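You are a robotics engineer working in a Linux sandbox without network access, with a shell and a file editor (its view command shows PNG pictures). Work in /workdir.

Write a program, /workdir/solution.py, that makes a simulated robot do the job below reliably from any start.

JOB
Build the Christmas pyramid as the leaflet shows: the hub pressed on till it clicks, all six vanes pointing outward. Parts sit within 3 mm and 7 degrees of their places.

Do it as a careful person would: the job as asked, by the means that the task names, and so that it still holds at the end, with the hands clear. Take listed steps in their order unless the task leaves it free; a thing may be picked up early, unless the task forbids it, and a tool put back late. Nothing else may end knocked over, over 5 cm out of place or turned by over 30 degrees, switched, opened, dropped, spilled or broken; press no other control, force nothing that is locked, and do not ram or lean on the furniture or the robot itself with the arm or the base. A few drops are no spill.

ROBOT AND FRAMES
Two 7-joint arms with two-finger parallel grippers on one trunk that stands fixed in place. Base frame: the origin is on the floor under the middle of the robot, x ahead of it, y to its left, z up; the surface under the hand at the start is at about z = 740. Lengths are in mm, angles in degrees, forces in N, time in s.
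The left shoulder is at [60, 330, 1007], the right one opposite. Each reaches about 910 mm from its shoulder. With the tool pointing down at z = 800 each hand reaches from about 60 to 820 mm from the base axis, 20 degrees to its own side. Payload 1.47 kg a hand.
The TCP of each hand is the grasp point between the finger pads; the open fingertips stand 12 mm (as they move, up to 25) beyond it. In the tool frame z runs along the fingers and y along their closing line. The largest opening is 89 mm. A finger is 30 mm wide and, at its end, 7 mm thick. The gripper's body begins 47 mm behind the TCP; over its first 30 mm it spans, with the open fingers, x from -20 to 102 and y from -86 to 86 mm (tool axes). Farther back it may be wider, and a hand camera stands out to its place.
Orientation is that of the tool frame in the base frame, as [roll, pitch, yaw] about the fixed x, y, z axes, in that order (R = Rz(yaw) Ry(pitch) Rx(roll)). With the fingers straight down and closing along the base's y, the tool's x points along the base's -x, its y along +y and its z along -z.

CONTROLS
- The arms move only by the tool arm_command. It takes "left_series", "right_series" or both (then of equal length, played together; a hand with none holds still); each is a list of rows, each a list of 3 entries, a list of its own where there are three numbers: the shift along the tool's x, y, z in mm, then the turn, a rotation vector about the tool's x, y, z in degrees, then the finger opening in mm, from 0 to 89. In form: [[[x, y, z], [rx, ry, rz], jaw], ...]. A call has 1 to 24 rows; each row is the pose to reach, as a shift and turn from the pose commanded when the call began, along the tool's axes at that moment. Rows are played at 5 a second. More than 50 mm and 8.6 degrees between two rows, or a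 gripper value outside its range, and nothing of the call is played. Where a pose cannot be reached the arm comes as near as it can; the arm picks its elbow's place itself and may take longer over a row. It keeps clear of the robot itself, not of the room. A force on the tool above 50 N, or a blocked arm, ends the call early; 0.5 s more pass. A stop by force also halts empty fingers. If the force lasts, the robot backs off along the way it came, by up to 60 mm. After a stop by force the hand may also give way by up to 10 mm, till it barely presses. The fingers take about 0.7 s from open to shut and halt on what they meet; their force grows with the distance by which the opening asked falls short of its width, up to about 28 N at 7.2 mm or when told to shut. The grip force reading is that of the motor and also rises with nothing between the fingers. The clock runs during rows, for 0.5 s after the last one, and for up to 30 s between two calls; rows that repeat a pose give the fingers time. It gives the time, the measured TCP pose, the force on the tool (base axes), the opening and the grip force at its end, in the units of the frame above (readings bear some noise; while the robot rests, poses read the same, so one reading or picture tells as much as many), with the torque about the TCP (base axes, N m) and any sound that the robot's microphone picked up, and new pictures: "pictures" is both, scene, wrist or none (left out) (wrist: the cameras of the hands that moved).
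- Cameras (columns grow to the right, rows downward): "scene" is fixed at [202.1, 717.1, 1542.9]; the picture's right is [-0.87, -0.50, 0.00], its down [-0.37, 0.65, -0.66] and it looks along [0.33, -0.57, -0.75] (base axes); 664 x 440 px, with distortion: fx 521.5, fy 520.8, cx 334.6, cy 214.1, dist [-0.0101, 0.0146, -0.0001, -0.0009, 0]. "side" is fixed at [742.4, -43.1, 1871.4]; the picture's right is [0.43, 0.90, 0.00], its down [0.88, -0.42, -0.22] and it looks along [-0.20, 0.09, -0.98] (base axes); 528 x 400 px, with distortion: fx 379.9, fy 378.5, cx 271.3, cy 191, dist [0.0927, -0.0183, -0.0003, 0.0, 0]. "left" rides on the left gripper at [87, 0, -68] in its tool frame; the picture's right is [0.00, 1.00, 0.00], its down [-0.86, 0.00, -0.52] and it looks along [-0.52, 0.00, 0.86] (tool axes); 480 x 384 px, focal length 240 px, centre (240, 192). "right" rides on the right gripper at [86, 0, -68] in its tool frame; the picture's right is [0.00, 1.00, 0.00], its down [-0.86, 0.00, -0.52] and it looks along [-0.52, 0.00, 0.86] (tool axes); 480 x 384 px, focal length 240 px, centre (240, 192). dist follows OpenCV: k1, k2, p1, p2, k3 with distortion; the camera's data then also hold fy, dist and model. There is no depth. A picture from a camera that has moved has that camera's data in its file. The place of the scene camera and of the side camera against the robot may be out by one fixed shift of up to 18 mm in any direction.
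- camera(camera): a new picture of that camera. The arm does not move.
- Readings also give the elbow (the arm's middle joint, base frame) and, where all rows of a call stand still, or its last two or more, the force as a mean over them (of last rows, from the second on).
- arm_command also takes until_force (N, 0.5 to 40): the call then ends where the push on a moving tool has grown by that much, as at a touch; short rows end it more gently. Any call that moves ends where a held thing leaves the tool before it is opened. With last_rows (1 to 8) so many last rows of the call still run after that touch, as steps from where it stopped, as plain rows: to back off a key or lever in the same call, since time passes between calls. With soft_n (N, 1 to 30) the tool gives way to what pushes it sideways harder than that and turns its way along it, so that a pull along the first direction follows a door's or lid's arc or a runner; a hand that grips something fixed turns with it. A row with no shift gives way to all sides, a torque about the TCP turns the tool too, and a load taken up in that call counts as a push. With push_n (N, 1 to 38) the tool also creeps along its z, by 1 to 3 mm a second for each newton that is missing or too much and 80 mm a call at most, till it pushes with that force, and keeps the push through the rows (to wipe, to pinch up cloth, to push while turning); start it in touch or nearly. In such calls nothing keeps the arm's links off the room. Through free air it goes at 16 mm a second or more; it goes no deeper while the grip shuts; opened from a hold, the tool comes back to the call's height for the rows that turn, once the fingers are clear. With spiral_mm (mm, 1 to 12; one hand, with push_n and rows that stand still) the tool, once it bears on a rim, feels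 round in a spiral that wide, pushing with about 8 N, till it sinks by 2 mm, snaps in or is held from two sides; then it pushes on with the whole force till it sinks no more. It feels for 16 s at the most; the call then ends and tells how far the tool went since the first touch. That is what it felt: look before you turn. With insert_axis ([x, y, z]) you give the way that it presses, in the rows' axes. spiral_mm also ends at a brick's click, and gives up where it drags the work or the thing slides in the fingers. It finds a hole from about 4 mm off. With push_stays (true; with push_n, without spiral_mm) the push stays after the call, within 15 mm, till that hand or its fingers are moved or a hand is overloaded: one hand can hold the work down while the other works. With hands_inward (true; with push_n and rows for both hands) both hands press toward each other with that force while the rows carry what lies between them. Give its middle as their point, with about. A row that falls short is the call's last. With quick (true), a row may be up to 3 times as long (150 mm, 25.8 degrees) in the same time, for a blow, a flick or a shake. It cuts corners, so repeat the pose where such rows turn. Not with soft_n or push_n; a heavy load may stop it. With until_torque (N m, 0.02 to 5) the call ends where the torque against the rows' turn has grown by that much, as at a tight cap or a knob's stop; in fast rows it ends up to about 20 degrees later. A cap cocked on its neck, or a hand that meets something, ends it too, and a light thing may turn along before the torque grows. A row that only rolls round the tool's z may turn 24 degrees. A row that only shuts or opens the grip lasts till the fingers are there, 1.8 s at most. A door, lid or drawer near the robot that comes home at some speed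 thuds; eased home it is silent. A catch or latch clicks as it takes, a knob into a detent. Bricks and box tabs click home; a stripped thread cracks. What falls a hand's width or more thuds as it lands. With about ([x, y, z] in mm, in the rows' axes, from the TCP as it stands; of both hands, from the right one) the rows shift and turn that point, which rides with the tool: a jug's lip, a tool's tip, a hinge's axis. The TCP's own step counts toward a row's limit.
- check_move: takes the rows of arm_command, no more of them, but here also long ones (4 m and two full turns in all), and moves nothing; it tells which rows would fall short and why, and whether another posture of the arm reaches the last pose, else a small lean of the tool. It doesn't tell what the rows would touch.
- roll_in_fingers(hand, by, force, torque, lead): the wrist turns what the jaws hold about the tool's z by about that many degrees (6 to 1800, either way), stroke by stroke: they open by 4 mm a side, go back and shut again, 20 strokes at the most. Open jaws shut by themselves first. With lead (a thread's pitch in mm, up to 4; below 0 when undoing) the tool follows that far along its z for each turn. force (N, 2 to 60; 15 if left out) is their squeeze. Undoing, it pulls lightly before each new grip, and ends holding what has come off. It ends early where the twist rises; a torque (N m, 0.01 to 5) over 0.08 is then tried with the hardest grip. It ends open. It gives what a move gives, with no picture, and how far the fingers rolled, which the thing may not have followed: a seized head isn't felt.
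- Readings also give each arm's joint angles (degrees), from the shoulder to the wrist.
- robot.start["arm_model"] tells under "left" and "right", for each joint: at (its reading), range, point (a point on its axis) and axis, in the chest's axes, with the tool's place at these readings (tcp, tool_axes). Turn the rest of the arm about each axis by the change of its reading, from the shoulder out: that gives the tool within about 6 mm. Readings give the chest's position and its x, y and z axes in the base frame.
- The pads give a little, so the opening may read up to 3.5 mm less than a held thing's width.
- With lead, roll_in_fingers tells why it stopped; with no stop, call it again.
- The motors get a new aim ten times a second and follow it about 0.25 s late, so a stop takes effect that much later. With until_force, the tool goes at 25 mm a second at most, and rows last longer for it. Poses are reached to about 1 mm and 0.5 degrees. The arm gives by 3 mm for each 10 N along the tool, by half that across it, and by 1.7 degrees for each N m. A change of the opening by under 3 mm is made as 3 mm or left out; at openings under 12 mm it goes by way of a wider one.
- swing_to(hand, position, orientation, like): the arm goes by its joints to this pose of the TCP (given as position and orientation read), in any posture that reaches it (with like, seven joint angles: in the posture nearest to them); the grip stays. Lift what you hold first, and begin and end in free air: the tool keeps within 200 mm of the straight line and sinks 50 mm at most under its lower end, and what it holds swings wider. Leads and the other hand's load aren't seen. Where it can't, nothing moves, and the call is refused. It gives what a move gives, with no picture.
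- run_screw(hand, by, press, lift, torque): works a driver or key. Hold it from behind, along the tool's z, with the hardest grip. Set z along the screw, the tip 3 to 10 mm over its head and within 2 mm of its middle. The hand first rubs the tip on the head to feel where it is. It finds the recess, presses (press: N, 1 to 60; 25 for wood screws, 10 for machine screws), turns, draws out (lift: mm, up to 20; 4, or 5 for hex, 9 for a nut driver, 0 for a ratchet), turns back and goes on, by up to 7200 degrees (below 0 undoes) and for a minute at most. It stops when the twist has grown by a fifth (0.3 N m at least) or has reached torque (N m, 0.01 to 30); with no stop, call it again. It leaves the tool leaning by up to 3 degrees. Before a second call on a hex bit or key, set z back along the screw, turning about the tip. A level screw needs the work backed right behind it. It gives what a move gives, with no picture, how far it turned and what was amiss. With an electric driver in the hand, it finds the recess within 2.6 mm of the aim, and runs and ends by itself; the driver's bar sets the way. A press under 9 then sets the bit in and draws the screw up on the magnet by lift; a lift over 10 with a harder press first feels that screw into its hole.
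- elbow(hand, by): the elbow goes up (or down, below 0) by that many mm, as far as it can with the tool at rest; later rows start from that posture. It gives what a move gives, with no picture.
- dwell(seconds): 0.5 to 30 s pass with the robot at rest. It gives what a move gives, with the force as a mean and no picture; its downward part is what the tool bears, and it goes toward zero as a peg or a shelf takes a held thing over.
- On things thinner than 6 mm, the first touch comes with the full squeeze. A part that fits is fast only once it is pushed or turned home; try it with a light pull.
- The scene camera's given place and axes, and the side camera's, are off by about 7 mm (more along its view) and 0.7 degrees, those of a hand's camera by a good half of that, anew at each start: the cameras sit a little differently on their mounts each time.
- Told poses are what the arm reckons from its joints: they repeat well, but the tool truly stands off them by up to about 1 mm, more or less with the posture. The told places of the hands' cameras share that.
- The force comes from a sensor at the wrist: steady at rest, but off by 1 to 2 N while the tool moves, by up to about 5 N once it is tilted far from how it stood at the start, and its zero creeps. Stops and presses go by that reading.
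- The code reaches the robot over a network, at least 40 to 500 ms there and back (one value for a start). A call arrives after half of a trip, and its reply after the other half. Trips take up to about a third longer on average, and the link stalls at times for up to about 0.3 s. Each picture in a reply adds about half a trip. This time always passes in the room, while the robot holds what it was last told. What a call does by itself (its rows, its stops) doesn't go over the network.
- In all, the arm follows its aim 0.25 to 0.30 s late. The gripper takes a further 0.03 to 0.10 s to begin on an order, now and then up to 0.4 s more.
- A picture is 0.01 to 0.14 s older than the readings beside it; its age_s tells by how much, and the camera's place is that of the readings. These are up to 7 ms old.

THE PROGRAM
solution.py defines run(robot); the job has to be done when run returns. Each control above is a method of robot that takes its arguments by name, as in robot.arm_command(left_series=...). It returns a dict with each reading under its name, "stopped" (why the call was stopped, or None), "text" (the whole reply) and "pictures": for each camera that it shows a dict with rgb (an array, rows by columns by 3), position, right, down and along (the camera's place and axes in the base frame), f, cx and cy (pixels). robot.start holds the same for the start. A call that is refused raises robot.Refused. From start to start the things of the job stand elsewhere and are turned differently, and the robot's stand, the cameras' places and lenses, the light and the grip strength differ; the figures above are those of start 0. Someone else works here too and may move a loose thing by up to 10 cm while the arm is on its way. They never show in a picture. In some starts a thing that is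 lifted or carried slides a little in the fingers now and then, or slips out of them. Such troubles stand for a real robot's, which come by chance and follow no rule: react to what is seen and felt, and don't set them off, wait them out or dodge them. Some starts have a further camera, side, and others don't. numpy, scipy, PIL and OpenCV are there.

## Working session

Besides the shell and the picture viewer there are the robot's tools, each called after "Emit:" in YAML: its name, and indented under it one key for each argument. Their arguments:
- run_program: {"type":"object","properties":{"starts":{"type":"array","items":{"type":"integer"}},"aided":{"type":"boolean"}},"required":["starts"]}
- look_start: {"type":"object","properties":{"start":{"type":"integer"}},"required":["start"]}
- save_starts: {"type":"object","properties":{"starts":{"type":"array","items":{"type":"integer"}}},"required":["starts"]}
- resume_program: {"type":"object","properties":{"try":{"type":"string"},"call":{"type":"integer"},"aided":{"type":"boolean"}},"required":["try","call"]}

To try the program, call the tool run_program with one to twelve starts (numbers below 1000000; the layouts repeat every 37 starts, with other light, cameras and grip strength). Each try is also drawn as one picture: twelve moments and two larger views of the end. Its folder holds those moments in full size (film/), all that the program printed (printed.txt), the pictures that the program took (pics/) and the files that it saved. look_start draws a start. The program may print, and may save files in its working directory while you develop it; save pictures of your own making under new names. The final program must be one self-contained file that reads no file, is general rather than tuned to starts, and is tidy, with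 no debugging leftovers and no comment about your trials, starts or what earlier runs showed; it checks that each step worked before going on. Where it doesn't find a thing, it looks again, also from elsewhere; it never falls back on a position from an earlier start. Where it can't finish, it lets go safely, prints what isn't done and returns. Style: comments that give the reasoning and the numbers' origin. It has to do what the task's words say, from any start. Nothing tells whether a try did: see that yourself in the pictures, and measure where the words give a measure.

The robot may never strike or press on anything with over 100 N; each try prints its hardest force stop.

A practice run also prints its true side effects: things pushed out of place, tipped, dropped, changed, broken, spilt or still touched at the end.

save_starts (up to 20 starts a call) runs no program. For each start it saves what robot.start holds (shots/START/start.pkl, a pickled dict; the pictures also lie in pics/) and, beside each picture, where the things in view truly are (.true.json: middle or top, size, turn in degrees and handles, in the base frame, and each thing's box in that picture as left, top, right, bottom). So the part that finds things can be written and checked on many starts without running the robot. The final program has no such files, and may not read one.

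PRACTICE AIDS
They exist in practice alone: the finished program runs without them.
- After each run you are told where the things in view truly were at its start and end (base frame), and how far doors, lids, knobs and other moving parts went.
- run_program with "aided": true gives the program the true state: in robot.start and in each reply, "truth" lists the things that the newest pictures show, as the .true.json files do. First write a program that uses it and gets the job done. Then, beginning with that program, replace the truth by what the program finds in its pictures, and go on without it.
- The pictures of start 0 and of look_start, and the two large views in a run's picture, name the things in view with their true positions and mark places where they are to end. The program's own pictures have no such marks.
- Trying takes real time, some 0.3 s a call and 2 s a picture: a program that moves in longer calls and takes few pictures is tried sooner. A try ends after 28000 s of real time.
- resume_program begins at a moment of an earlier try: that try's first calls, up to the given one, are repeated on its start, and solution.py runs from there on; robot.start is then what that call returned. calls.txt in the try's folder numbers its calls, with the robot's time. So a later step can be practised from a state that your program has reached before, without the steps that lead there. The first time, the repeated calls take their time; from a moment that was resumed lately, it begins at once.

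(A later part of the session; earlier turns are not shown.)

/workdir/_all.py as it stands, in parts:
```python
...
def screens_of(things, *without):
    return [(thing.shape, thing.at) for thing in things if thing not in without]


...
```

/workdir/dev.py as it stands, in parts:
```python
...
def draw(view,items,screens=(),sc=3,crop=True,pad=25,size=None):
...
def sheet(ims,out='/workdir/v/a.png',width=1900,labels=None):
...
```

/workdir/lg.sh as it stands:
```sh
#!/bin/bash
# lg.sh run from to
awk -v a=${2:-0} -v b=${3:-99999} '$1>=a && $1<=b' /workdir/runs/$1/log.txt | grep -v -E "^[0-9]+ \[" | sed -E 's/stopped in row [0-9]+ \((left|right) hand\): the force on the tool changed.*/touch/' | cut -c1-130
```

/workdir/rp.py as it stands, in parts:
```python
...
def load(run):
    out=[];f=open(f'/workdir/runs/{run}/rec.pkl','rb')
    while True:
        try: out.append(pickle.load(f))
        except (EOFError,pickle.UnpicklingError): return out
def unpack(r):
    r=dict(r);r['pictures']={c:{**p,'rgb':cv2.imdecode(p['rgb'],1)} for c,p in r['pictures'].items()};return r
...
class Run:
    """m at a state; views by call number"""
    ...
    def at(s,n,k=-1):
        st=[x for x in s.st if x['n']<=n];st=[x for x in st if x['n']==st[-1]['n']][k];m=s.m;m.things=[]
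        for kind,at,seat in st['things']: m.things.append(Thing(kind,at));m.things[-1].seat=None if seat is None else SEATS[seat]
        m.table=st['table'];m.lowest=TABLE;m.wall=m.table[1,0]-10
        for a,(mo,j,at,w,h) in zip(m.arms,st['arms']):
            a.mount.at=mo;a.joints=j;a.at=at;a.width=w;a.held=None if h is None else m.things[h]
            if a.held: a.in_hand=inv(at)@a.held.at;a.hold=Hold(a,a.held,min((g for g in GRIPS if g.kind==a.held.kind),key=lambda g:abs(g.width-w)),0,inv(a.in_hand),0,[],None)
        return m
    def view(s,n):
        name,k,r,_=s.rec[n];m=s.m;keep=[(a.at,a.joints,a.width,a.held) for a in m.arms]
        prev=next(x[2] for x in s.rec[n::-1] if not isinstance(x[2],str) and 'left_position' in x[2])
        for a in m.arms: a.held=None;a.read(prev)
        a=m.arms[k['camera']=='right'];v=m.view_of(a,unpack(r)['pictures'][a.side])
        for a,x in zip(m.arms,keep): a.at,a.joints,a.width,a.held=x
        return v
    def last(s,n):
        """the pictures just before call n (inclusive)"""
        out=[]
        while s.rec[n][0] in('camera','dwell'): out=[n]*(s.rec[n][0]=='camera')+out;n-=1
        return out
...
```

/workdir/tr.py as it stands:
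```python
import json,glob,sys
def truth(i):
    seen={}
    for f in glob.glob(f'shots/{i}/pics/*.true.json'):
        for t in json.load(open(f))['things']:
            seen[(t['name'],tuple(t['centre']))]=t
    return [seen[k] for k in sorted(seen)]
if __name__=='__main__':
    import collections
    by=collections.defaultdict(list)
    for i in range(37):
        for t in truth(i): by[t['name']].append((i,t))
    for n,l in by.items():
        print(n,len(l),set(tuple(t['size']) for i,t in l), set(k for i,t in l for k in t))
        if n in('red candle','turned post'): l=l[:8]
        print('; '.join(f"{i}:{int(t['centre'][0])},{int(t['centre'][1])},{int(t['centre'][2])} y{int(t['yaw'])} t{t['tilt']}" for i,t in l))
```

```bash
cd /workdir && cat rp.py raw.py q4.py; sed -n 328,336p runs/017_start1/calls.txt | cut -c1-250
```

```text
from dev import *
from tr import truth
def load(run):
    out=[];f=open(f'/workdir/runs/{run}/rec.pkl','rb')
    while True:
        try: out.append(pickle.load(f))
        except (EOFError,pickle.UnpicklingError): return out
def unpack(r):
    r=dict(r);r['pictures']={c:{**p,'rgb':cv2.imdecode(p['rgb'],1)} for c,p in r['pictures'].items()};return r
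def views_of(run,upto=None):
    """Mover after calibration, and all later views, by call number"""
    rec=load(run);rb=Replay(rec);m=Watcher(rb);vs={-k-1:v for k,v in enumerate(m.calibrate())}
    for n,(name,k,r,_) in enumerate(rec):
        if n<=rb.n or isinstance(r,str) or (upto and n not in upto and name=='camera'): continue
        if name=='camera': a=m.arms[k['camera']=='right'];vs[n]=m.view_of(a,unpack(r)['pictures'][a.side])
        elif 'left_position' in r:
            for a in m.arms: a.read(r)
    return m,vs
class End(BaseException): pass
class Replay:
    class Refused(Exception): pass
    def __init__(s,rec,stop=None): s.rec=rec;s.start=unpack(rec[0][2]);s.n=0;s.stop=stop or len(rec)
    def __getattr__(s,name):
        def call(**k):
            s.n+=1
            if s.n>=s.stop: raise End()
            n,kk,r,_=s.rec[s.n]
            if n!=name: raise End(f'diverged at {s.n}: {n} vs {name}')
            if isinstance(r,str): raise s.Refused(r)
            return unpack(r)
        return call
def states(run):
    out=[];f=open(f'/workdir/runs/{run}/states.pkl','rb')
    while True:
        try: out.append(pickle.load(f))
        except (EOFError,pickle.UnpicklingError): return out
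class Run:
    """m at a state; views by call number"""
    def __init__(s,run):
        from fake import Fake
        s.rec=load(run);s.st=states(run);s.m=Builder(Fake(unpack(s.rec[0][2])));s.at(s.st[0]['n'])
    def at(s,n,k=-1):
        st=[x for x in s.st if x['n']<=n];st=[x for x in st if x['n']==st[-1]['n']][k];m=s.m;m.things=[]
        for kind,at,seat in st['things']: m.things.append(Thing(kind,at));m.things[-1].seat=None if seat is None else SEATS[seat]
        m.table=st['table'];m.lowest=TABLE;m.wall=m.table[1,0]-10
        for a,(mo,j,at,w,h) in zip(m.arms,st['arms']):
            a.mount.at=mo;a.joints=j;a.at=at;a.width=w;a.held=None if h is None else m.things[h]
            if a.held: a.in_hand=inv(at)@a.held.at;a.hold=Hold(a,a.held,min((g for g in GRIPS if g.kind==a.held.kind),key=lambda g:abs(g.width-w)),0,inv(a.in_hand),0,[],None)
        return m
    def view(s,n):
        name,k,r,_=s.rec[n];m=s.m;keep=[(a.at,a.joints,a.width,a.held) for a in m.arms]
        prev=next(x[2] for x in s.rec[n::-1] if not isinstance(x[2],str) and 'left_position' in x[2])
        for a in m.arms: a.held=None;a.read(prev)
        a=m.arms[k['camera']=='right'];v=m.view_of(a,unpack(r)['pictures'][a.side])
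        for a,x in zip(m.arms,keep): a.at,a.joints,a.width,a.held=x
        return v
    def last(s,n):
        """the pictures just before call n (inclusive)"""
        out=[]
        while s.rec[n][0] in('camera','dwell'): out=[n]*(s.rec[n][0]=='camera')+out;n-=1
        return out
    def show(s,ns,kinds=None,size=300,pad=25):
        ims=[];labels=[]
        for n in ns:
            m=s.at(n);T=[a.held for a in m.arms if a.held] if kinds is None else [t for t in m.things if t.kind in kinds]
            for c in s.last(n):
                v=s.view(c);ims.append(draw(v,[(t.shape,t.at) for t in T],screens_of(m.things,*T),size=size,pad=pad));labels.append(c)
        return ims,labels



def frames(run,stop=None):
    """replays with the present code; returns locals of each frame at the first exception"""
    rb=Replay(load(run),stop);rb.t=0;m=Builder(rb)
    try: m.build()
    except BaseException as e:
        print(repr(e));tb=e.__traceback__;out={}
        while tb: out[tb.tb_frame.f_code.co_name]=dict(tb.tb_frame.f_locals);tb=tb.tb_next
        return m,out
"""raw.py run n n n ... : the raw pictures taken just before those calls"""
import sys
from rp import *
def raws(run,ns):
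    rec=load(run);ims=[];L=[]
    for n in ns:
        out=[]
        while rec[n][0] not in('camera',): n-=1
        while rec[n][0] in('camera','dwell'): out=[n]*(rec[n][0]=='camera')+out;n-=1
        for c in out: ims.append(unpack(rec[c][2])['pictures'][rec[c][1]['camera']]['rgb'][...,::-1].copy());L.append(f'{run[4:]} {c}')
    return ims,L
if __name__=='__main__':
    ims=[];L=[];run=None
    for a in sys.argv[1:]:
        if 'start' in a: run=a
        else: i,l=raws(run,[int(a)]);ims+=i;L+=l
    sheet(ims,labels=L,width=1940)
"""q4.py run n: a stopped swing: commanded, reached, and the model's gaps"""
from t5 import *
def look(run,n):
    R=Run(run);name,k,r,_=R.rec[n];m=R.at(n-1);side=k['hand'];arm=m.arms[side=='right'];other=m.other(arm)
    prev=next(x[2] for x in R.rec[n-1::-1] if not isinstance(x[2],str) and 'left_position' in x[2])
    for a in m.arms: a.read(prev)
    q0=arm.joints.copy();q1=np.array(k['like']);q=np.array(r[side+'_joint angles'])
    print(run,n,name,side,'dt %.1f'%(r['t']-prev['t']),r['stopped'] and r['stopped'][:70],r.get('heard'));print(' from',q0,'\n to  ',q1,'\n got ',q,'\n share',(q-q0)/(q1-q0+1e-9))
    print(' tcp',prev[side+'_position'],k['position'],r[side+'_position'],'forces',r['left_force'],r['right_force'],r['left_moment'],r['right_moment'])
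    for lab,way in(('plan',np.linspace(q0,q1,11)),('got',np.linspace(q0,q,5))):
        tools,balls=arm.chain.forward(way)[0],arm.chain.balls(way);O=m.obstacles();ob=other.chain.balls(other.joints)
        print(' ',lab,'things',np.round(m.gaps_along(arm,tools,balls,O)),'arm',np.round(arm_gaps(balls,ob)))
    g=norm(balls[-1][:,None,:3]-ob[0][:,:3])-balls[-1][:,None,3]-ob[0][:,3];print('  nearest balls',np.unravel_index(g.argmin(),g.shape),g.shape,np.round(O.ball_gaps(balls[-1:])))
    return R,m
if __name__=='__main__':
    for a in sys.argv[1:]:
        if 'start' in a: run=a
        else: look(run,int(a))
328 601.7 s arm_command
329 603.3 s swing_to
330 605.5 s swing_to
331 608.3 s swing_to
332 610.5 s swing_to
333 612.0 s dwell
334 617.6 s arm_command
335 621.2 s arm_command
336 623.5 s arm_command
```

```bash
cd /workdir && export OMP_NUM_THREADS=1 OPENBLAS_NUM_THREADS=1 && cat > q14.py <<'E'
import sys
from rp import *
run=sys.argv[1];rec=load(run);np.set_printoptions(suppress=True,precision=1,linewidth=200)
for n in range(int(sys.argv[2]),int(sys.argv[3])+1):
    name,k,r,_=rec[n]
    if isinstance(r,str): print(n,name,'REFUSED',r[:80]);continue
    if name=='camera': print(n,name,k['camera']);continue
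    s=k.get('hand') or ('left' if 'left_series' in k else 'right' if 'right_series' in k else None)
    for s in ([s] if s else ['left','right']):
        print(n,name,s,'t %.1f'%r['t'],np.array(r[s+'_position']),np.round(r[s+'_joint angles']),'w',r[s+'_width'],np.array(r[s+'_force']),(r['stopped'] or '')[:70],r.get('heard',''))
E
python q14.py 017_start1 326 336; python q4.py 017_start1 333; python raw.py 017_start1 269 341 359 382
```

```text
326 dwell left t 597.8 [724.9 216.6 864.7] [-17.  54.  12.  77.  69.  75. -90.] w 88.8 [-0.9  0.9  0.3]  
326 dwell right t 597.8 [689.7  38.6 855. ] [ 40.  44.  -6.  84. -57.  35. -86.] w 25.6 [-0.2 -0.2  0. ]  
327 camera right
328 camera left
329 arm_command left t 601.7 [727.  217.6 866.5] [-18.  54.  12.  77.  69.  74. -91.] w 36.8 [1.1 1.8 2.5]  
330 swing_to right t 603.3 [641.5  48.7 904.8] [ 41.  33.  -1.  93. -59.  40. -85.] w 25.6 [-0.3 -0.2  0.6]  
331 swing_to right t 605.5 [ 609.5 -333.3 1057.9] [ 12.   1.  -4. 108. -28.  58. -45.] w 25.6 [ 0.1 -0.3  0.3]  
332 swing_to right t 608.3 [ 400.6 -469.9 1129.1] [-19. -31.  -5. 123.   3.  75.  -5.] w 25.6 [0.1 0.4 0.2]  
333 swing_to left t 610.5 [706.2 230.5 854.1] [-15.  49.  11.  78.  53.  71. -96.] w 31.2 [-3.9  1.3 -7.7] stopped (left hand): the held thing left the tool; the commanded pose  
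334 dwell left t 612.0 [717.  229.2 899.8] [-15.  45.  11.  78.  54.  70. -96.] w 31.2 [-1.4  0.9  0.3]  
334 dwell right t 612.0 [ 400.8 -469.7 1129.3] [-19. -31.  -5. 123.   3.  75.  -5.] w 25.6 [ 0.1 -0.1  0.2]  
335 arm_command left t 617.6 [705.1 252.9 868.2] [-17.  48.  11.  77.  52.  74. -95.] w 31.2 [-1.3  0.6  0. ]  
336 arm_command left t 621.2 [703.  273.9 880.4] [-19.  48.  10.  75.  51.  77. -94.] w 31.2 [-1.2  0.5  0.2]  
017_start1 333 swing_to left dt 2.2 stopped (left hand): the held thing left the tool; the commanded pose  None
 from [-17.6  54.   12.1  76.8  69.4  74.5 -91.2] 
 to   [ -18.08   20.27   16.62   94.67   34.05   50.9  -140.  ] 
 got  [-15.4  49.2  11.   77.7  53.2  70.8 -95.5] 
 share [-4.56  0.14 -0.24  0.05  0.46  0.16  0.09]
 tcp [726.5, 217.7, 866.6] [701.5274556250881, 276.3740296875601, 1007.7107709109353] [706.2, 230.5, 854.1] forces [-3.9, 1.3, -7.7] [0.3, 0.8, -1.2] [-0.74, -0.17, 0.27] [-0.05, 0.01, -0.03]
  plan things [-2.  2.  4.  5. 10. 18. 20. 28. 28. 28. 28.] arm [547. 546. 544. 542. 540. 538. 535. 533. 531. 529. 526.]
  got things [-2. -1. -2. -2. -2.] arm [547. 546. 545. 544. 542.]
  nearest balls (np.int64(0), np.int64(0)) (16, 16) [[ 20.  20.  20.  20.  20.  20.  20.  20.  20.  20.  20.  20.  19.  18. -29.  20.]]
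```

View /workdir/v/a.png

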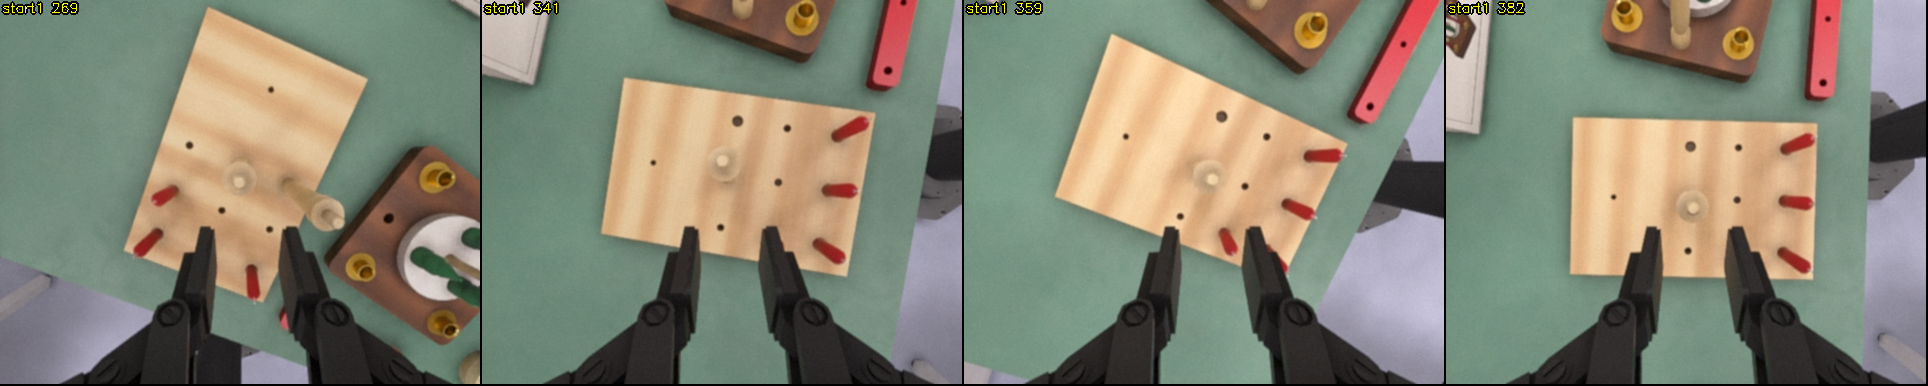

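```bash
cd /workdir && for r in 3 33 18 16 34 30 32; do echo "== $r"; grep -n MISHAP runs/017_start$r/log.txt | cut -c1-110; done; ./lg.sh 017_start33 0 9999 | awk '/^[0-9]+ bar t=/{f=1} /^[0-9]+ candle t=/{f=0} f' | cut -c1-125 | head -70
```

```text
== 3
40:143 MISHAP the fir has slid in the fingers
87:258 MISHAP the fir could not be brought to a seat as it was held
100:280 MISHAP the fir could not be brought to a seat as it was held
222:584 MISHAP the bar does not find its hole
228:596 MISHAP the bar could not be brought to a seat as it was held
== 33
165:443 MISHAP the bar does not find its hole
171:454 MISHAP the bar could not be brought to a seat as it was held
== 18
133:384 MISHAP the bar has slid in the fingers
== 16
140:401 MISHAP the fingers met something on their way to the bar
143:407 MISHAP the bar is not where it was
== 34
116:349 MISHAP the bar is not where it was
128:376 MISHAP the fingers met something on their way to the bar
== 30
9:119 MISHAP the spindle is not to be found
14:160 MISHAP the spindle is not to be found
== 32
160:468 MISHAP the left arm finds no clear way
329 bar t=445 cpu 78 1.0 lw28l0t0(0.0,0.6)-lw28l0t0(0.0,0.4) [407. -44. 748.] tilt 0
337 confirm bar merit 0.95 moved 1.0
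340 confirm bar merit 0.94 moved 0.7
343 reach_in short 0.7 [0. 0.1 0.2]
344 pinch width 28.5 of 28.0 [0.4 0. 0.9]
348 held merit 0.75 [ 0.2 0.2 -0.4 0.5 0. 0.1] width 28.5
348 deliver 0.4 lw28l0t2(0.0,0.0)-lw28l0t1(0.0,0.4)
351 host [0.57 0.77 0.68 0.7 ] [ 4.3 -5.5 -6.1 0.2 -0.2 -0.8] eye [-141. -245. 174.]
351 review base support 0.55 length 450
354 peeks 0
359 work [0.87 0.83 0.79 0.68 0.76] unsure 0.12 2.36 slip [ 0.3 0.2 -0.5 0.3 0.2 0.3] h 67.4
359 line_up off [-0.1 -0.8 11.9] [ 0.1 0.3 -0.3]
364 work [0.86 0.83 0.78 0.68 0.75] unsure 0.12 0.99 slip [ 0.3 0.2 -0.5 0.5 0.2 0.3] h 55.0
364 line_up off [0.1 0.3 5. ] [-0.2 -0.2 0.2]
367 ! l touch
367 lower to 29.0 got 48.2 [0.4 0. 1. ]
370 work [0.86 0.83 0.78 0.69 0.75] unsure 0.12 1.01 slip [ 0.3 0.1 -0.4 0.4 0.2 0.3] h 48.4
371 line_up off [0.2 0.9 1.8] [-0.1 -0.3 0.2]
375 ! l touch
375 lower to 29.0 got 48.2 [0.3 0.2 0.3]
378 work [0.86 0.84 0.78 0.69 0.76] unsure 0.12 0.99 slip [ 0.3 0.2 -0.5 0.5 0.2 0.3] h 48.2
379 line_up off [-0.8 -0.6 1.9] [-0.1 -0.2 0.2]
383 ! l touch
383 lower to 29.0 got 48.2 [0.1 0.2 0.4]
386 work [0.86 0.82 0.77 0.7 0.76] unsure 0.12 0.99 slip [ 0.2 0.2 -0.5 0.4 0.2 0.4] h 48.1
387 line_up off [ 1.1 -0.2 2. ] [ 0.3 0.2 -0.4]
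391 ! l touch
391 lower to 29.0 got 48.3 [0.3 0. 0.7]
394 work [0.87 0.82 0.77 0.7 0.76] unsure 0.11 1.00 slip [ 0.2 0.2 -0.5 0.4 0.2 0.4] h 48.1
395 line_up off [-1.1 0.3 2.3] [-0.1 -0. 0.1]
399 ! l touch
399 lower to 29.0 got 48.4 [ 0.2 -0.1 0.6]
402 work [0.87 0.82 0.79 0.72 0.75] unsure 0.12 1.00 slip [ 0.2 0.2 -0.5 0.5 0.2 0.4] h 48.4
403 line_up off [0.5 2.4 1.7] [-0.1 -0. 0.1]
407 ! l touch
407 lower to 29.0 got 48.2 [0.3 0.3 0.5]
410 work [0.87 0.83 0.78 0.7 0.75] unsure 0.12 0.99 slip [ 0.2 0.2 -0.5 0.3 0.2 0.4] h 48.2
411 line_up off [-0.7 -2. 1.9] [ 0.3 -0.1 -0.1]
415 ! l touch
415 lower to 29.0 got 48.1 [0.1 0.3 0.6]
418 work [0.86 0.83 0.76 0.73 0.76] unsure 0.11 0.99 slip [ 0.2 0.1 -0.5 0.2 0.3 0.4] h 48.1
419 line_up off [2. 1.5 1.7] [0.3 0.1 0.4]
423 ! l touch
423 lower to 29.0 got 48.2 [0.1 0.5 1. ]
426 work [0.86 0.83 0.78 0.68 0.74] unsure 0.12 1.01 slip [ 0.3 0.1 -0.3 0.1 0.1 0.2] h 48.1
427 line_up off [-1.8 -0.9 2.2] [ 0.4 -0.1 0. ]
431 ! l touch
431 lower to 29.0 got 48.1 [0.1 0. 0.8]
434 work [0.87 0.85 0.77 0.7 0.76] unsure 0.12 1.00 slip [ 0.3 0. -0.4 0.1 0.2 0.2] h 48.1
435 line_up off [-1.6 1.1 1.8] [-0. -0.1 0.1]
439 ! l touch
439 lower to 29.0 got 47.8 [0.2 0. 0.4]
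442 work [0.87 0.82 0.78 0.7 0.76] unsure 0.11 0.99 slip [ 0.3 0.1 -0.4 0.2 0.2 0.4] h 47.9
443 MISHAP the bar does not find its hole
447 held merit 0.74 [ 0.3 0.1 -0.3 0.4 0.1 0.3] width 28.2
447 deliver None
447 lay_down at [733. 92. 742.]
450 held merit 0.80 [ 0.3 0. -0.3 0.5 0. 0.4] width 28.2
452 ! l touch
454 MISHAP the bar could not be brought to a seat as it was held
454 bar t=591 cpu 87 3.6 lw28l0t0(0.9,1.7)-lw28l0t0(0.9,1.1) [734. 93. 748.] tilt 0
457 confirm bar merit 0.96 moved 0.5
460 confirm bar merit 0.94 moved 0.5
463 reach_in short 1.0 [0.1 0.1 0.4]
464 pinch width 28.2 of 28.0 [0.1 0.2 0.2]
468 held merit 0.79 [ 0.4 0.1 0.2 0.6 -0.3 -0.3] width 28.2
468 deliver 0.7 lw28l0t1(0.0,0.0)-lw28l0t1(0.0,0.7)
472 host [0.6 0.83 0.83 0.78] [-10.4 -7.9 -7.8 0.1 0. 0.3] eye [-172. 144. 96.]
472 review base support 0.58 length 422
472 deliver 1.4 lw28l0t1(0.0,0.0)-lw28l0t1(0.0,1.4)
```

```bash
cd /workdir && export OMP_NUM_THREADS=1 OPENBLAS_NUM_THREADS=1 && grep -n "def draw" -A22 dev.py | head -50; cat > a.py <<'E'
from rp import *
R=Run('017_start33');ims=[];L=[]
for n in (351,364,370):
    m=R.at(n);T=[t for t in m.things if t.kind in('base','post','spindle','bar')]
    for c in R.last(n):
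        v=R.view(c);ims.append(draw(v,[(t.shape,t.at) for t in T],screens_of(m.things,*T),size=640,pad=5));L.append(c)
sheet(ims,labels=L,width=1940)
E
python a.py
```

```text
7:def draw(view,items,screens=(),sc=3,crop=True,pad=25,size=None):
8-    P=[]
9-    for shape,at in items:
10-        pts,n,c,w=outline(view,shape,at,[*screens,*[i for i in items if i[1] is not at]],3)
11-        if len(pts): P.append(view.project(apply(at,pts))[0])
12-    P=np.vstack(P) if P else np.array([[240,192.]])
13-    lo=np.maximum(P.min(0)-pad,0).astype(int);hi=np.minimum(P.max(0)+pad,view.size).astype(int)
14-    if not crop: lo,hi=np.array([0,0]),view.size
15-    if size: sc=min(6,size/max(hi-lo))
16-    im=cv2.resize(view.rgb[lo[1]:hi[1],lo[0]:hi[0],::-1].astype(np.uint8),None,fx=sc,fy=sc,interpolation=cv2.INTER_CUBIC)
17-    for u in (P-lo)*sc: cv2.circle(im,tuple(np.round((u-.5)*16).astype(int)),16 if sc>1.5 else 8,(255,0,255),-1,cv2.LINE_AA,4)
18-    return im[::-1,::-1].copy()
19-def sheet(ims,out='/workdir/v/a.png',width=1900,labels=None):
20-    rows=[[]];w=0
21-    for k,i in enumerate(ims):
22-        if labels: i=i.copy();cv2.putText(i,str(labels[k]),(2,12),0,.45,(0,0,0),3);cv2.putText(i,str(labels[k]),(2,12),0,.45,(0,255,255),1)
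23-        if w+i.shape[1]>width and rows[-1]: rows.append([]);w=0
24-        rows[-1].append(i);w+=i.shape[1]+2
25-    R=[]
26-    for r in rows:
27-        h=max(i.shape[0] for i in r);R.append(np.hstack([cv2.copyMakeBorder(i,0,h-i.shape[0]+2,0,2,0) for i in r]))
28-    w=max(r.shape[1] for r in R)
29-    cv2.imwrite(out,np.vstack([cv2.copyMakeBorder(r,0,0,0,w-r.shape[1],0) for r in R]))
```

View /workdir/v/a.png

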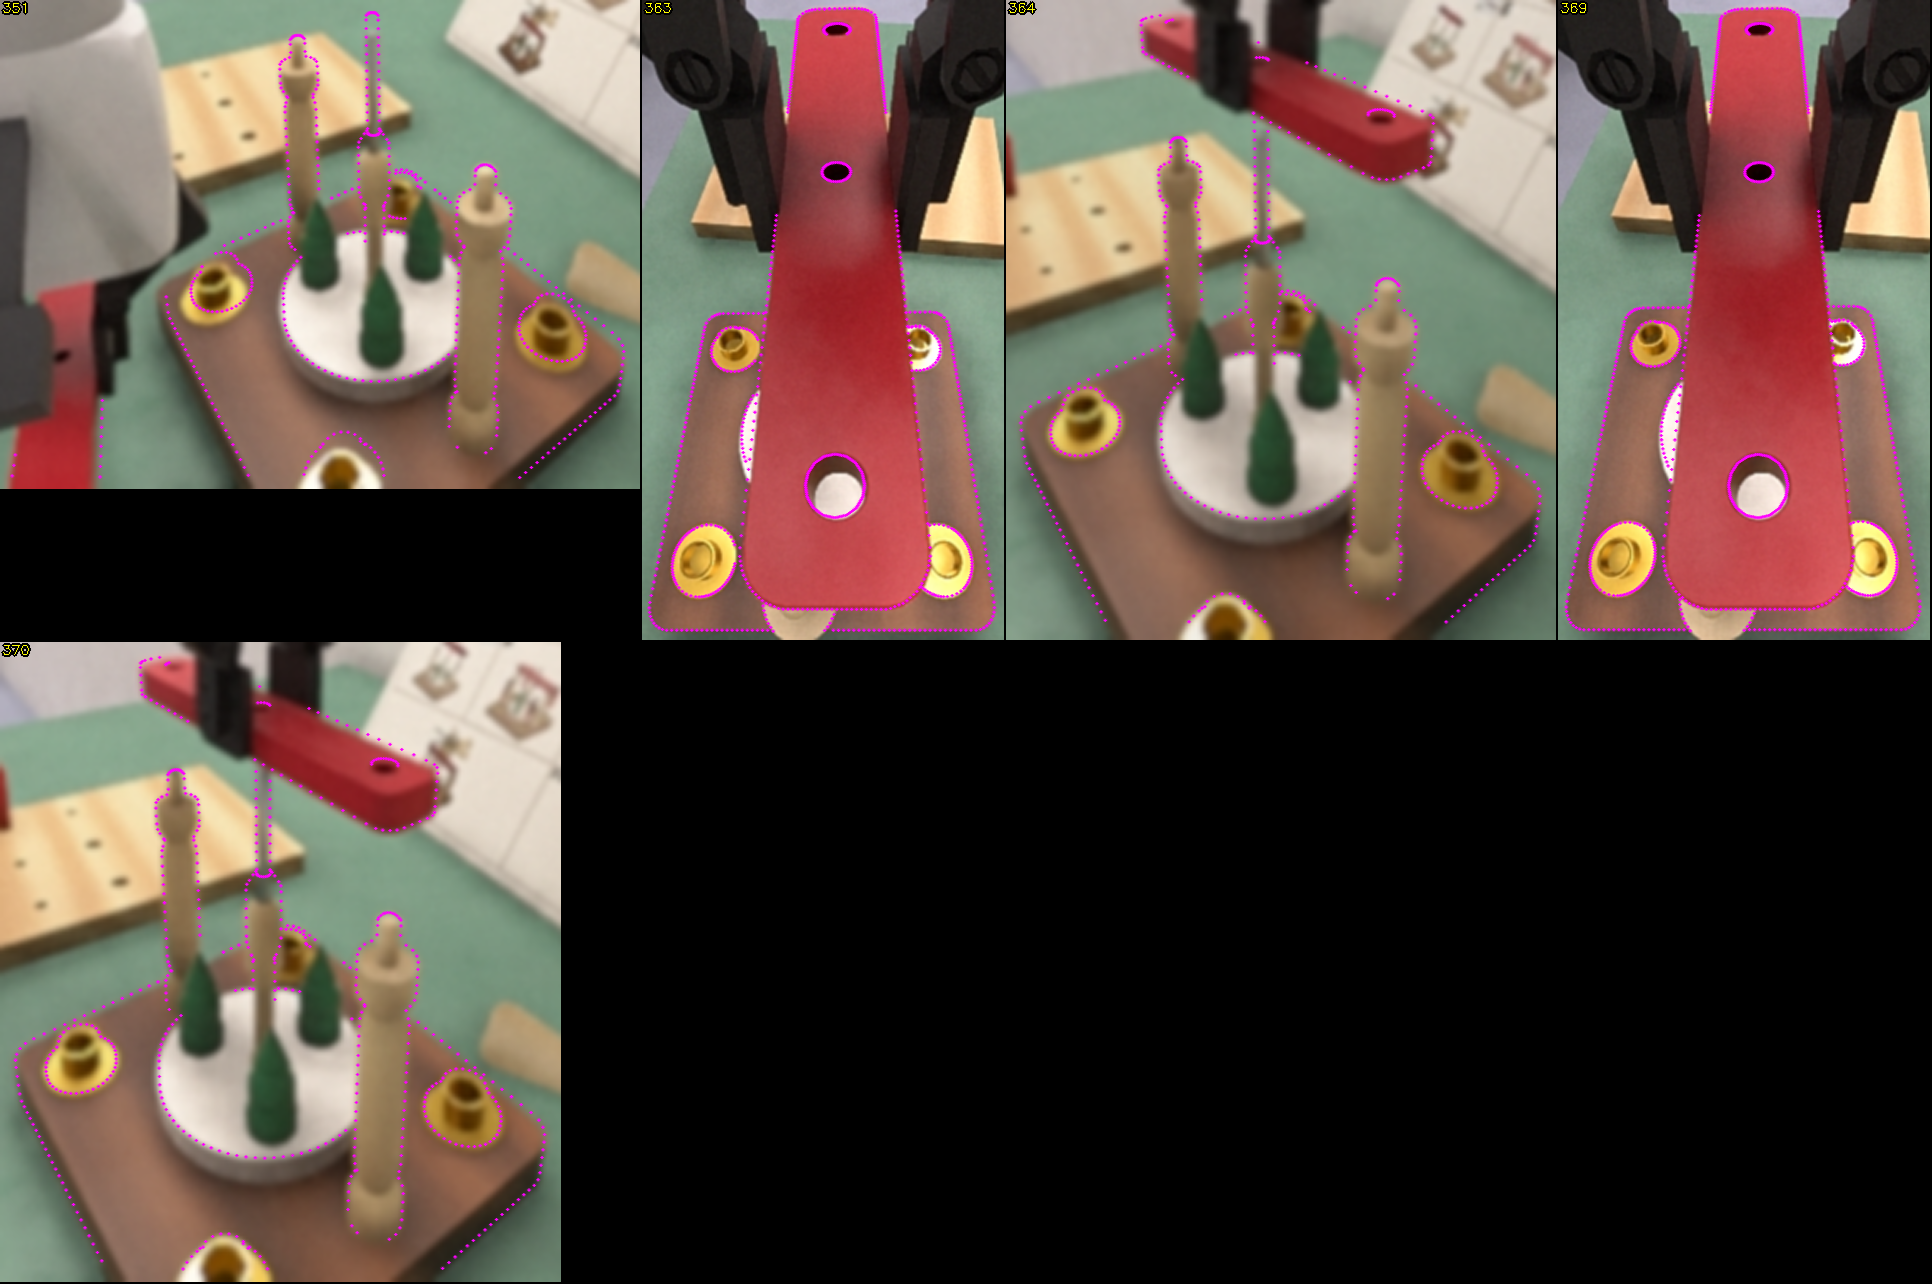

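```bash
cd /workdir && for a in "3 480 510" "18 365 392" "16 388 425" "34 338 392" "32 455 475"; do set -- $a; echo "== $1"; ./lg.sh 017_start$1 $2 $3 | cut -c1-125 | head -22; done; ./lg.sh 017_start30 0 200 | cut -c1-125 | head -30
```

```text
== 3
481 reach_in short 0.5 [-0.2 0.1 -0.2]
482 pinch width 28.0 of 28.0 [-0.2 0.1 0.1]
486 held merit 0.85 [-0.1 -0.1 0.2 0. -0.2 0. ] width 28.0
486 deliver 0.5 lw28l0t1(0.0,0.0)-lw28l0t0(0.0,0.5)
489 host [0.77 0.78 0.88 0.76] [ 1.1 1.4 -1.8 -0. -0. 0.2] eye [ 37. -207. 141.]
496 peeks 1
500 work [0.91 0.89 0.92 0.67 0.84] unsure 0.11 0.96 slip [-0. -0. 0.1 -1.1 -0.1 -0. ] h 67.7
500 line_up off [ 0.4 -0.1 12.2] [ 1.3 0.3 -0.3]
505 work [0.9 0.88 0.91 0.68 0.86] unsure 0.12 0.72 slip [-0. -0.1 0.1 -0.8 -0.1 -0.1] h 55.3
505 line_up off [-0.1 0.6 5.3] [-0.5 0.1 0.3]
508 ! l touch
508 lower to 29.0 got 47.7 [-0.2 -0.1 0.6]
== 18
367 held merit 0.84 [-0.3 -0. -0.2 0.4 -0.1 -0.2] width 28.1
367 deliver 0.4 lw28l-15t15(0.0,0.0)-lw28l-15t15(0.0,0.4)
370 host [0.82 0.85 0.73 0.71] [ 1. -0.9 -0.5 -0. 0. -0.1] eye [ 105. -183. 142.]
380 peeks 2
384 work [0.92 0.91 0.9 0.64 0.78] unsure 0.11 0.56 slip [ 1.6 -0.2 -0.5 0.2 -18.8 -0. ] h 66.8
384 MISHAP the bar has slid in the fingers
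385 held merit 0.75 [ 1.6 -0.1 -0.6 0.1 -18.8 0. ] width 28.1
385 deliver 0.6 lw28l-15t15(0.0,0.0)-lw28l-15t4(0.0,0.6)
388 host [0.93 0.78 0.8 0.89] [-0.2 -0.9 -0.9 0. 0. 0. ] eye [-266. -97. 174.]
390 peeks 0
== 16
394 confirm bar merit 0.95 moved 0.9
398 confirm bar merit 0.94 moved 0.7
400 ! l touch
400 reach_in short 11.9 [ 0.1 -0.7 0. ]
401 MISHAP the fingers met something on their way to the bar
401 bar t=591 cpu 78 1.0 rw28l0t1(0.3,0.2)-rw28l0t0(0.3,0.5) [462. -3. 748.] tilt 1
407 confirm bar merit 0.03 moved 21.5
407 MISHAP the bar is not where it was
407 search ['bar'] [461.75 -3.11 748.02]
421 refind base 0.73 2998 [0.4 0.1]
421 rotor 0.88 -> 0.88 1941 [1. 0.2]
421 found; missing []
421 bar t=621 cpu 82 1.5 rw28l0t1(0.8,0.3)-rw28l0t0(0.8,0.4) [509. -84. 748.] tilt 1
425 confirm bar merit 0.95 moved 0.7
== 34
338 seated merit 0.92 [ 0.1 -0. -0.4] [ 0.1 0. -0. ]
338 bar t=463 cpu 58 1.3 rw28l-15t15(0.3,0.6)-rw28l-15t15(0.3,0.5) [491. -69. 748.] tilt 1
346 confirm bar merit 0.93 moved 2.3
349 confirm bar merit 0.00 moved 1.9
349 MISHAP the bar is not where it was
349 search ['bar'] [490.61 -69.12 747.4 ]
363 refind base 0.67 3195 [0.6 0.1]
363 rotor 0.87 -> 0.87 2269 [1.9 3. ]
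363 found; missing []
363 bar t=499 cpu 63 3.8 rw28l15t15(1.6,1.6)-rw28l15t15(1.6,0.6) [543. -74. 747.] tilt 0
370 confirm bar merit 0.88 moved 0.7
373 confirm bar merit 0.96 moved 0.9
375 ! r touch
375 reach_in short 11.8 [-0.6 -0.1 0.3]
376 MISHAP the fingers met something on their way to the bar
376 bar t=520 cpu 64 4.0 rw28l-15t15(1.8,1.7)-rw28l-15t15(1.8,0.4) [543. -74. 748.] tilt 1
380 confirm bar merit 0.85 moved 1.7
384 confirm bar merit 0.95 moved 2.0
387 reach_in short 0.5 [-0.4 0. -0.6]
388 pinch width 27.9 of 28.0 [-0.5 0.2 0.1]
392 held merit 0.95 [-0.6 0.1 0.2 0.6 -0.1 0.4] width 27.9
392 deliver 0.6 rw28l-15t15(0.0,0.0)-rw28l-15t15(0.0,0.6)
== 32
455 work [0.9 0.74] unsure 0.37 0.11 slip [ 0.2 -0.1 -0.3 -0.1 0.6 -0. ] h 21.9
455 line_up off [-0.3 0.8 5.4] [ 0.1 0.1 -0. ]
458 lower to -2.0 got 0.6 [-1.5 0.7 4. ]
461 work [0.85 0.57] unsure 0.60 0.18 slip [ 0.1 -0. -0.2 -0.4 0.2 -0.1] h 0.5
466 seated merit 0.80 [ 0.3 0.6 -0.2] [ 0.1 -0.4 0. ]
466 candle t=744 cpu 76 1.0 lw14l-15t15(0.1,0.2)-lw14l-15t15(0.1,0.8) [479. 339. 781.] tilt 0
468 MISHAP the left arm finds no clear way
470 candle t=778 cpu 96 1.0 lw14l15t15(0.1,0.2)-lw14l15t15(0.1,0.7) [531. 403. 781.] tilt 0
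475 confirm candle merit 0.80 moved 1.9
37 search ['spindle', 'vane'] None
65 refind base 0.95 4248 [1.3 0.2]
78 refind base 0.93 4009 [1.3 0. ]
78 found; missing ['spindle']
78 search ['spindle'] None
106 refind base 0.94 3918 [1.1 0.1]
119 refind base 0.95 3960 [1.2 0.1]
119 found; missing ['spindle']
119 MISHAP the spindle is not to be found
119 search ['spindle'] None
147 refind base 0.97 4473 [1. 0.2]
160 refind base 0.94 4142 [0.5 0.1]
160 found; missing ['spindle']
160 MISHAP the spindle is not to be found
160 search ['spindle'] None
187 refind base 0.95 4161 [0.9 0.1]
187 found; missing []
187 spindle t=286 cpu 53 1.8 lw16l-60t39(0.0,0.3)-lw16l-60t60(0.0,1.5) [823. 584. 827.] tilt 25
195 follow 0.95 0.95 speed -0.00 [804.9 549.7 743.2] [0.6 0.2] t 298.6
195 spindle t=299 cpu 57 1.8 lw16l-60t39(0.0,0.3)-lw16l-60t60(0.0,1.5) [823. 584. 828.] tilt 24
```

```bash
cd /workdir && export OMP_NUM_THREADS=1 OPENBLAS_NUM_THREADS=1 && cat > a.py <<'E'
from rp import *
rec=load('017_start30');ims=[];L=[]
for n,(name,k,r,_) in enumerate(rec[:190]):
    if name=='camera' and k['camera']=='left' and n>8:
        p=unpack(r)['pictures']['left'];ims.append(cv2.resize(p['rgb'][...,::-1],None,fx=.5,fy=.5,interpolation=cv2.INTER_AREA));L.append(n)
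sheet(ims,labels=L,width=1940)
E
python a.py; sed -n '/^def find_parts/,/^def [a-z_]*(/p' src/p3b_search.py | head -60; grep -n "def creeps" -A8 src/*.py
```

```text
def find_parts(kind, count, views, things, bounds, top=TABLE + 60):
    """Finds up to `count` more parts of a kind within bounds, starting from patches of their colour."""
    found, colour = [], MAIN_COLOUR[kind]
    maps = {view: evidence(view, colour, things) for view in views}
    grids = np.array([level_grid(bounds, 4, z) for z in np.arange(TABLE + 6, top, 8)])
    grown = [cv2.dilate(image, np.ones((3, 3))) for image in maps.values()]
    solid = ramp(np.array([from_above(views, grown, grid) for grid in grids]), 0.2, 0.6)
    size = {'spindle': 20, 'hub': 16}.get(kind, 7)
    peaks = ndimage.gaussian_filter(solid, (0.7, size / 4, size / 4), mode='constant')
    for _ in range(count + 8):
        if len(found) == count or peaks.max() < 0.1:
            break
        point = grids.reshape(-1, 3)[peaks.argmax()]
        peaks[norm(grids - point) < 2.5 * size] = 0
        near = best_views(views, point, 4)
        if not near:
            continue
        body = best_fit(kind, guesses_at(kind, point, near, [maps[view] for view in near]), near, screens_of(things + found))
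        covered = cover(kind, body.at[None, :3, :3], body.at[None, :3, 3], near, [maps[view] for view in near])[0]
        TRACE.append((kind, point, body, covered, len(near)))
        # A bright ground bleeds into the rim of a small part, so good edges may make up for some colour.
        if (merit(body) + 0.5 * min(covered - 0.05, 0) > 0.55
                and all(overlap(kind, body.at, thing) < 0.35 for thing in things + found if thing.kind not in SLABS)):
            found.append(Thing(kind, body.at, near))
            for view, image in maps.items():
                image[view.mask(found[-1].pieces(), 2)] = 0
            nearby = norm(grids - found[-1].middle) < found[-1].shape.radius + 40
            peaks[nearby] *= found[-1].shape.gaps(apply(inv(body.at), grids[nearby] * (1, 1, 0) + point * Z)).min(1) > 12
    return found

TRACE = []
src/p1_geometry.py:208:    def creeps(self):
src/p1_geometry.py-209-        """A spindle that has tipped onto its platter's rim creeps the way that it leans, till it meets something."""
src/p1_geometry.py-210-        return self.kind == 'spindle' and 12 < self.tilt < 40
src/p1_geometry.py-211-
src/p1_geometry.py-212-    def pieces(self):
src/p1_geometry.py-213-        return [apply(self.at, corners) for corners in self.shape.corners]
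src/p1_geometry.py-214-
```

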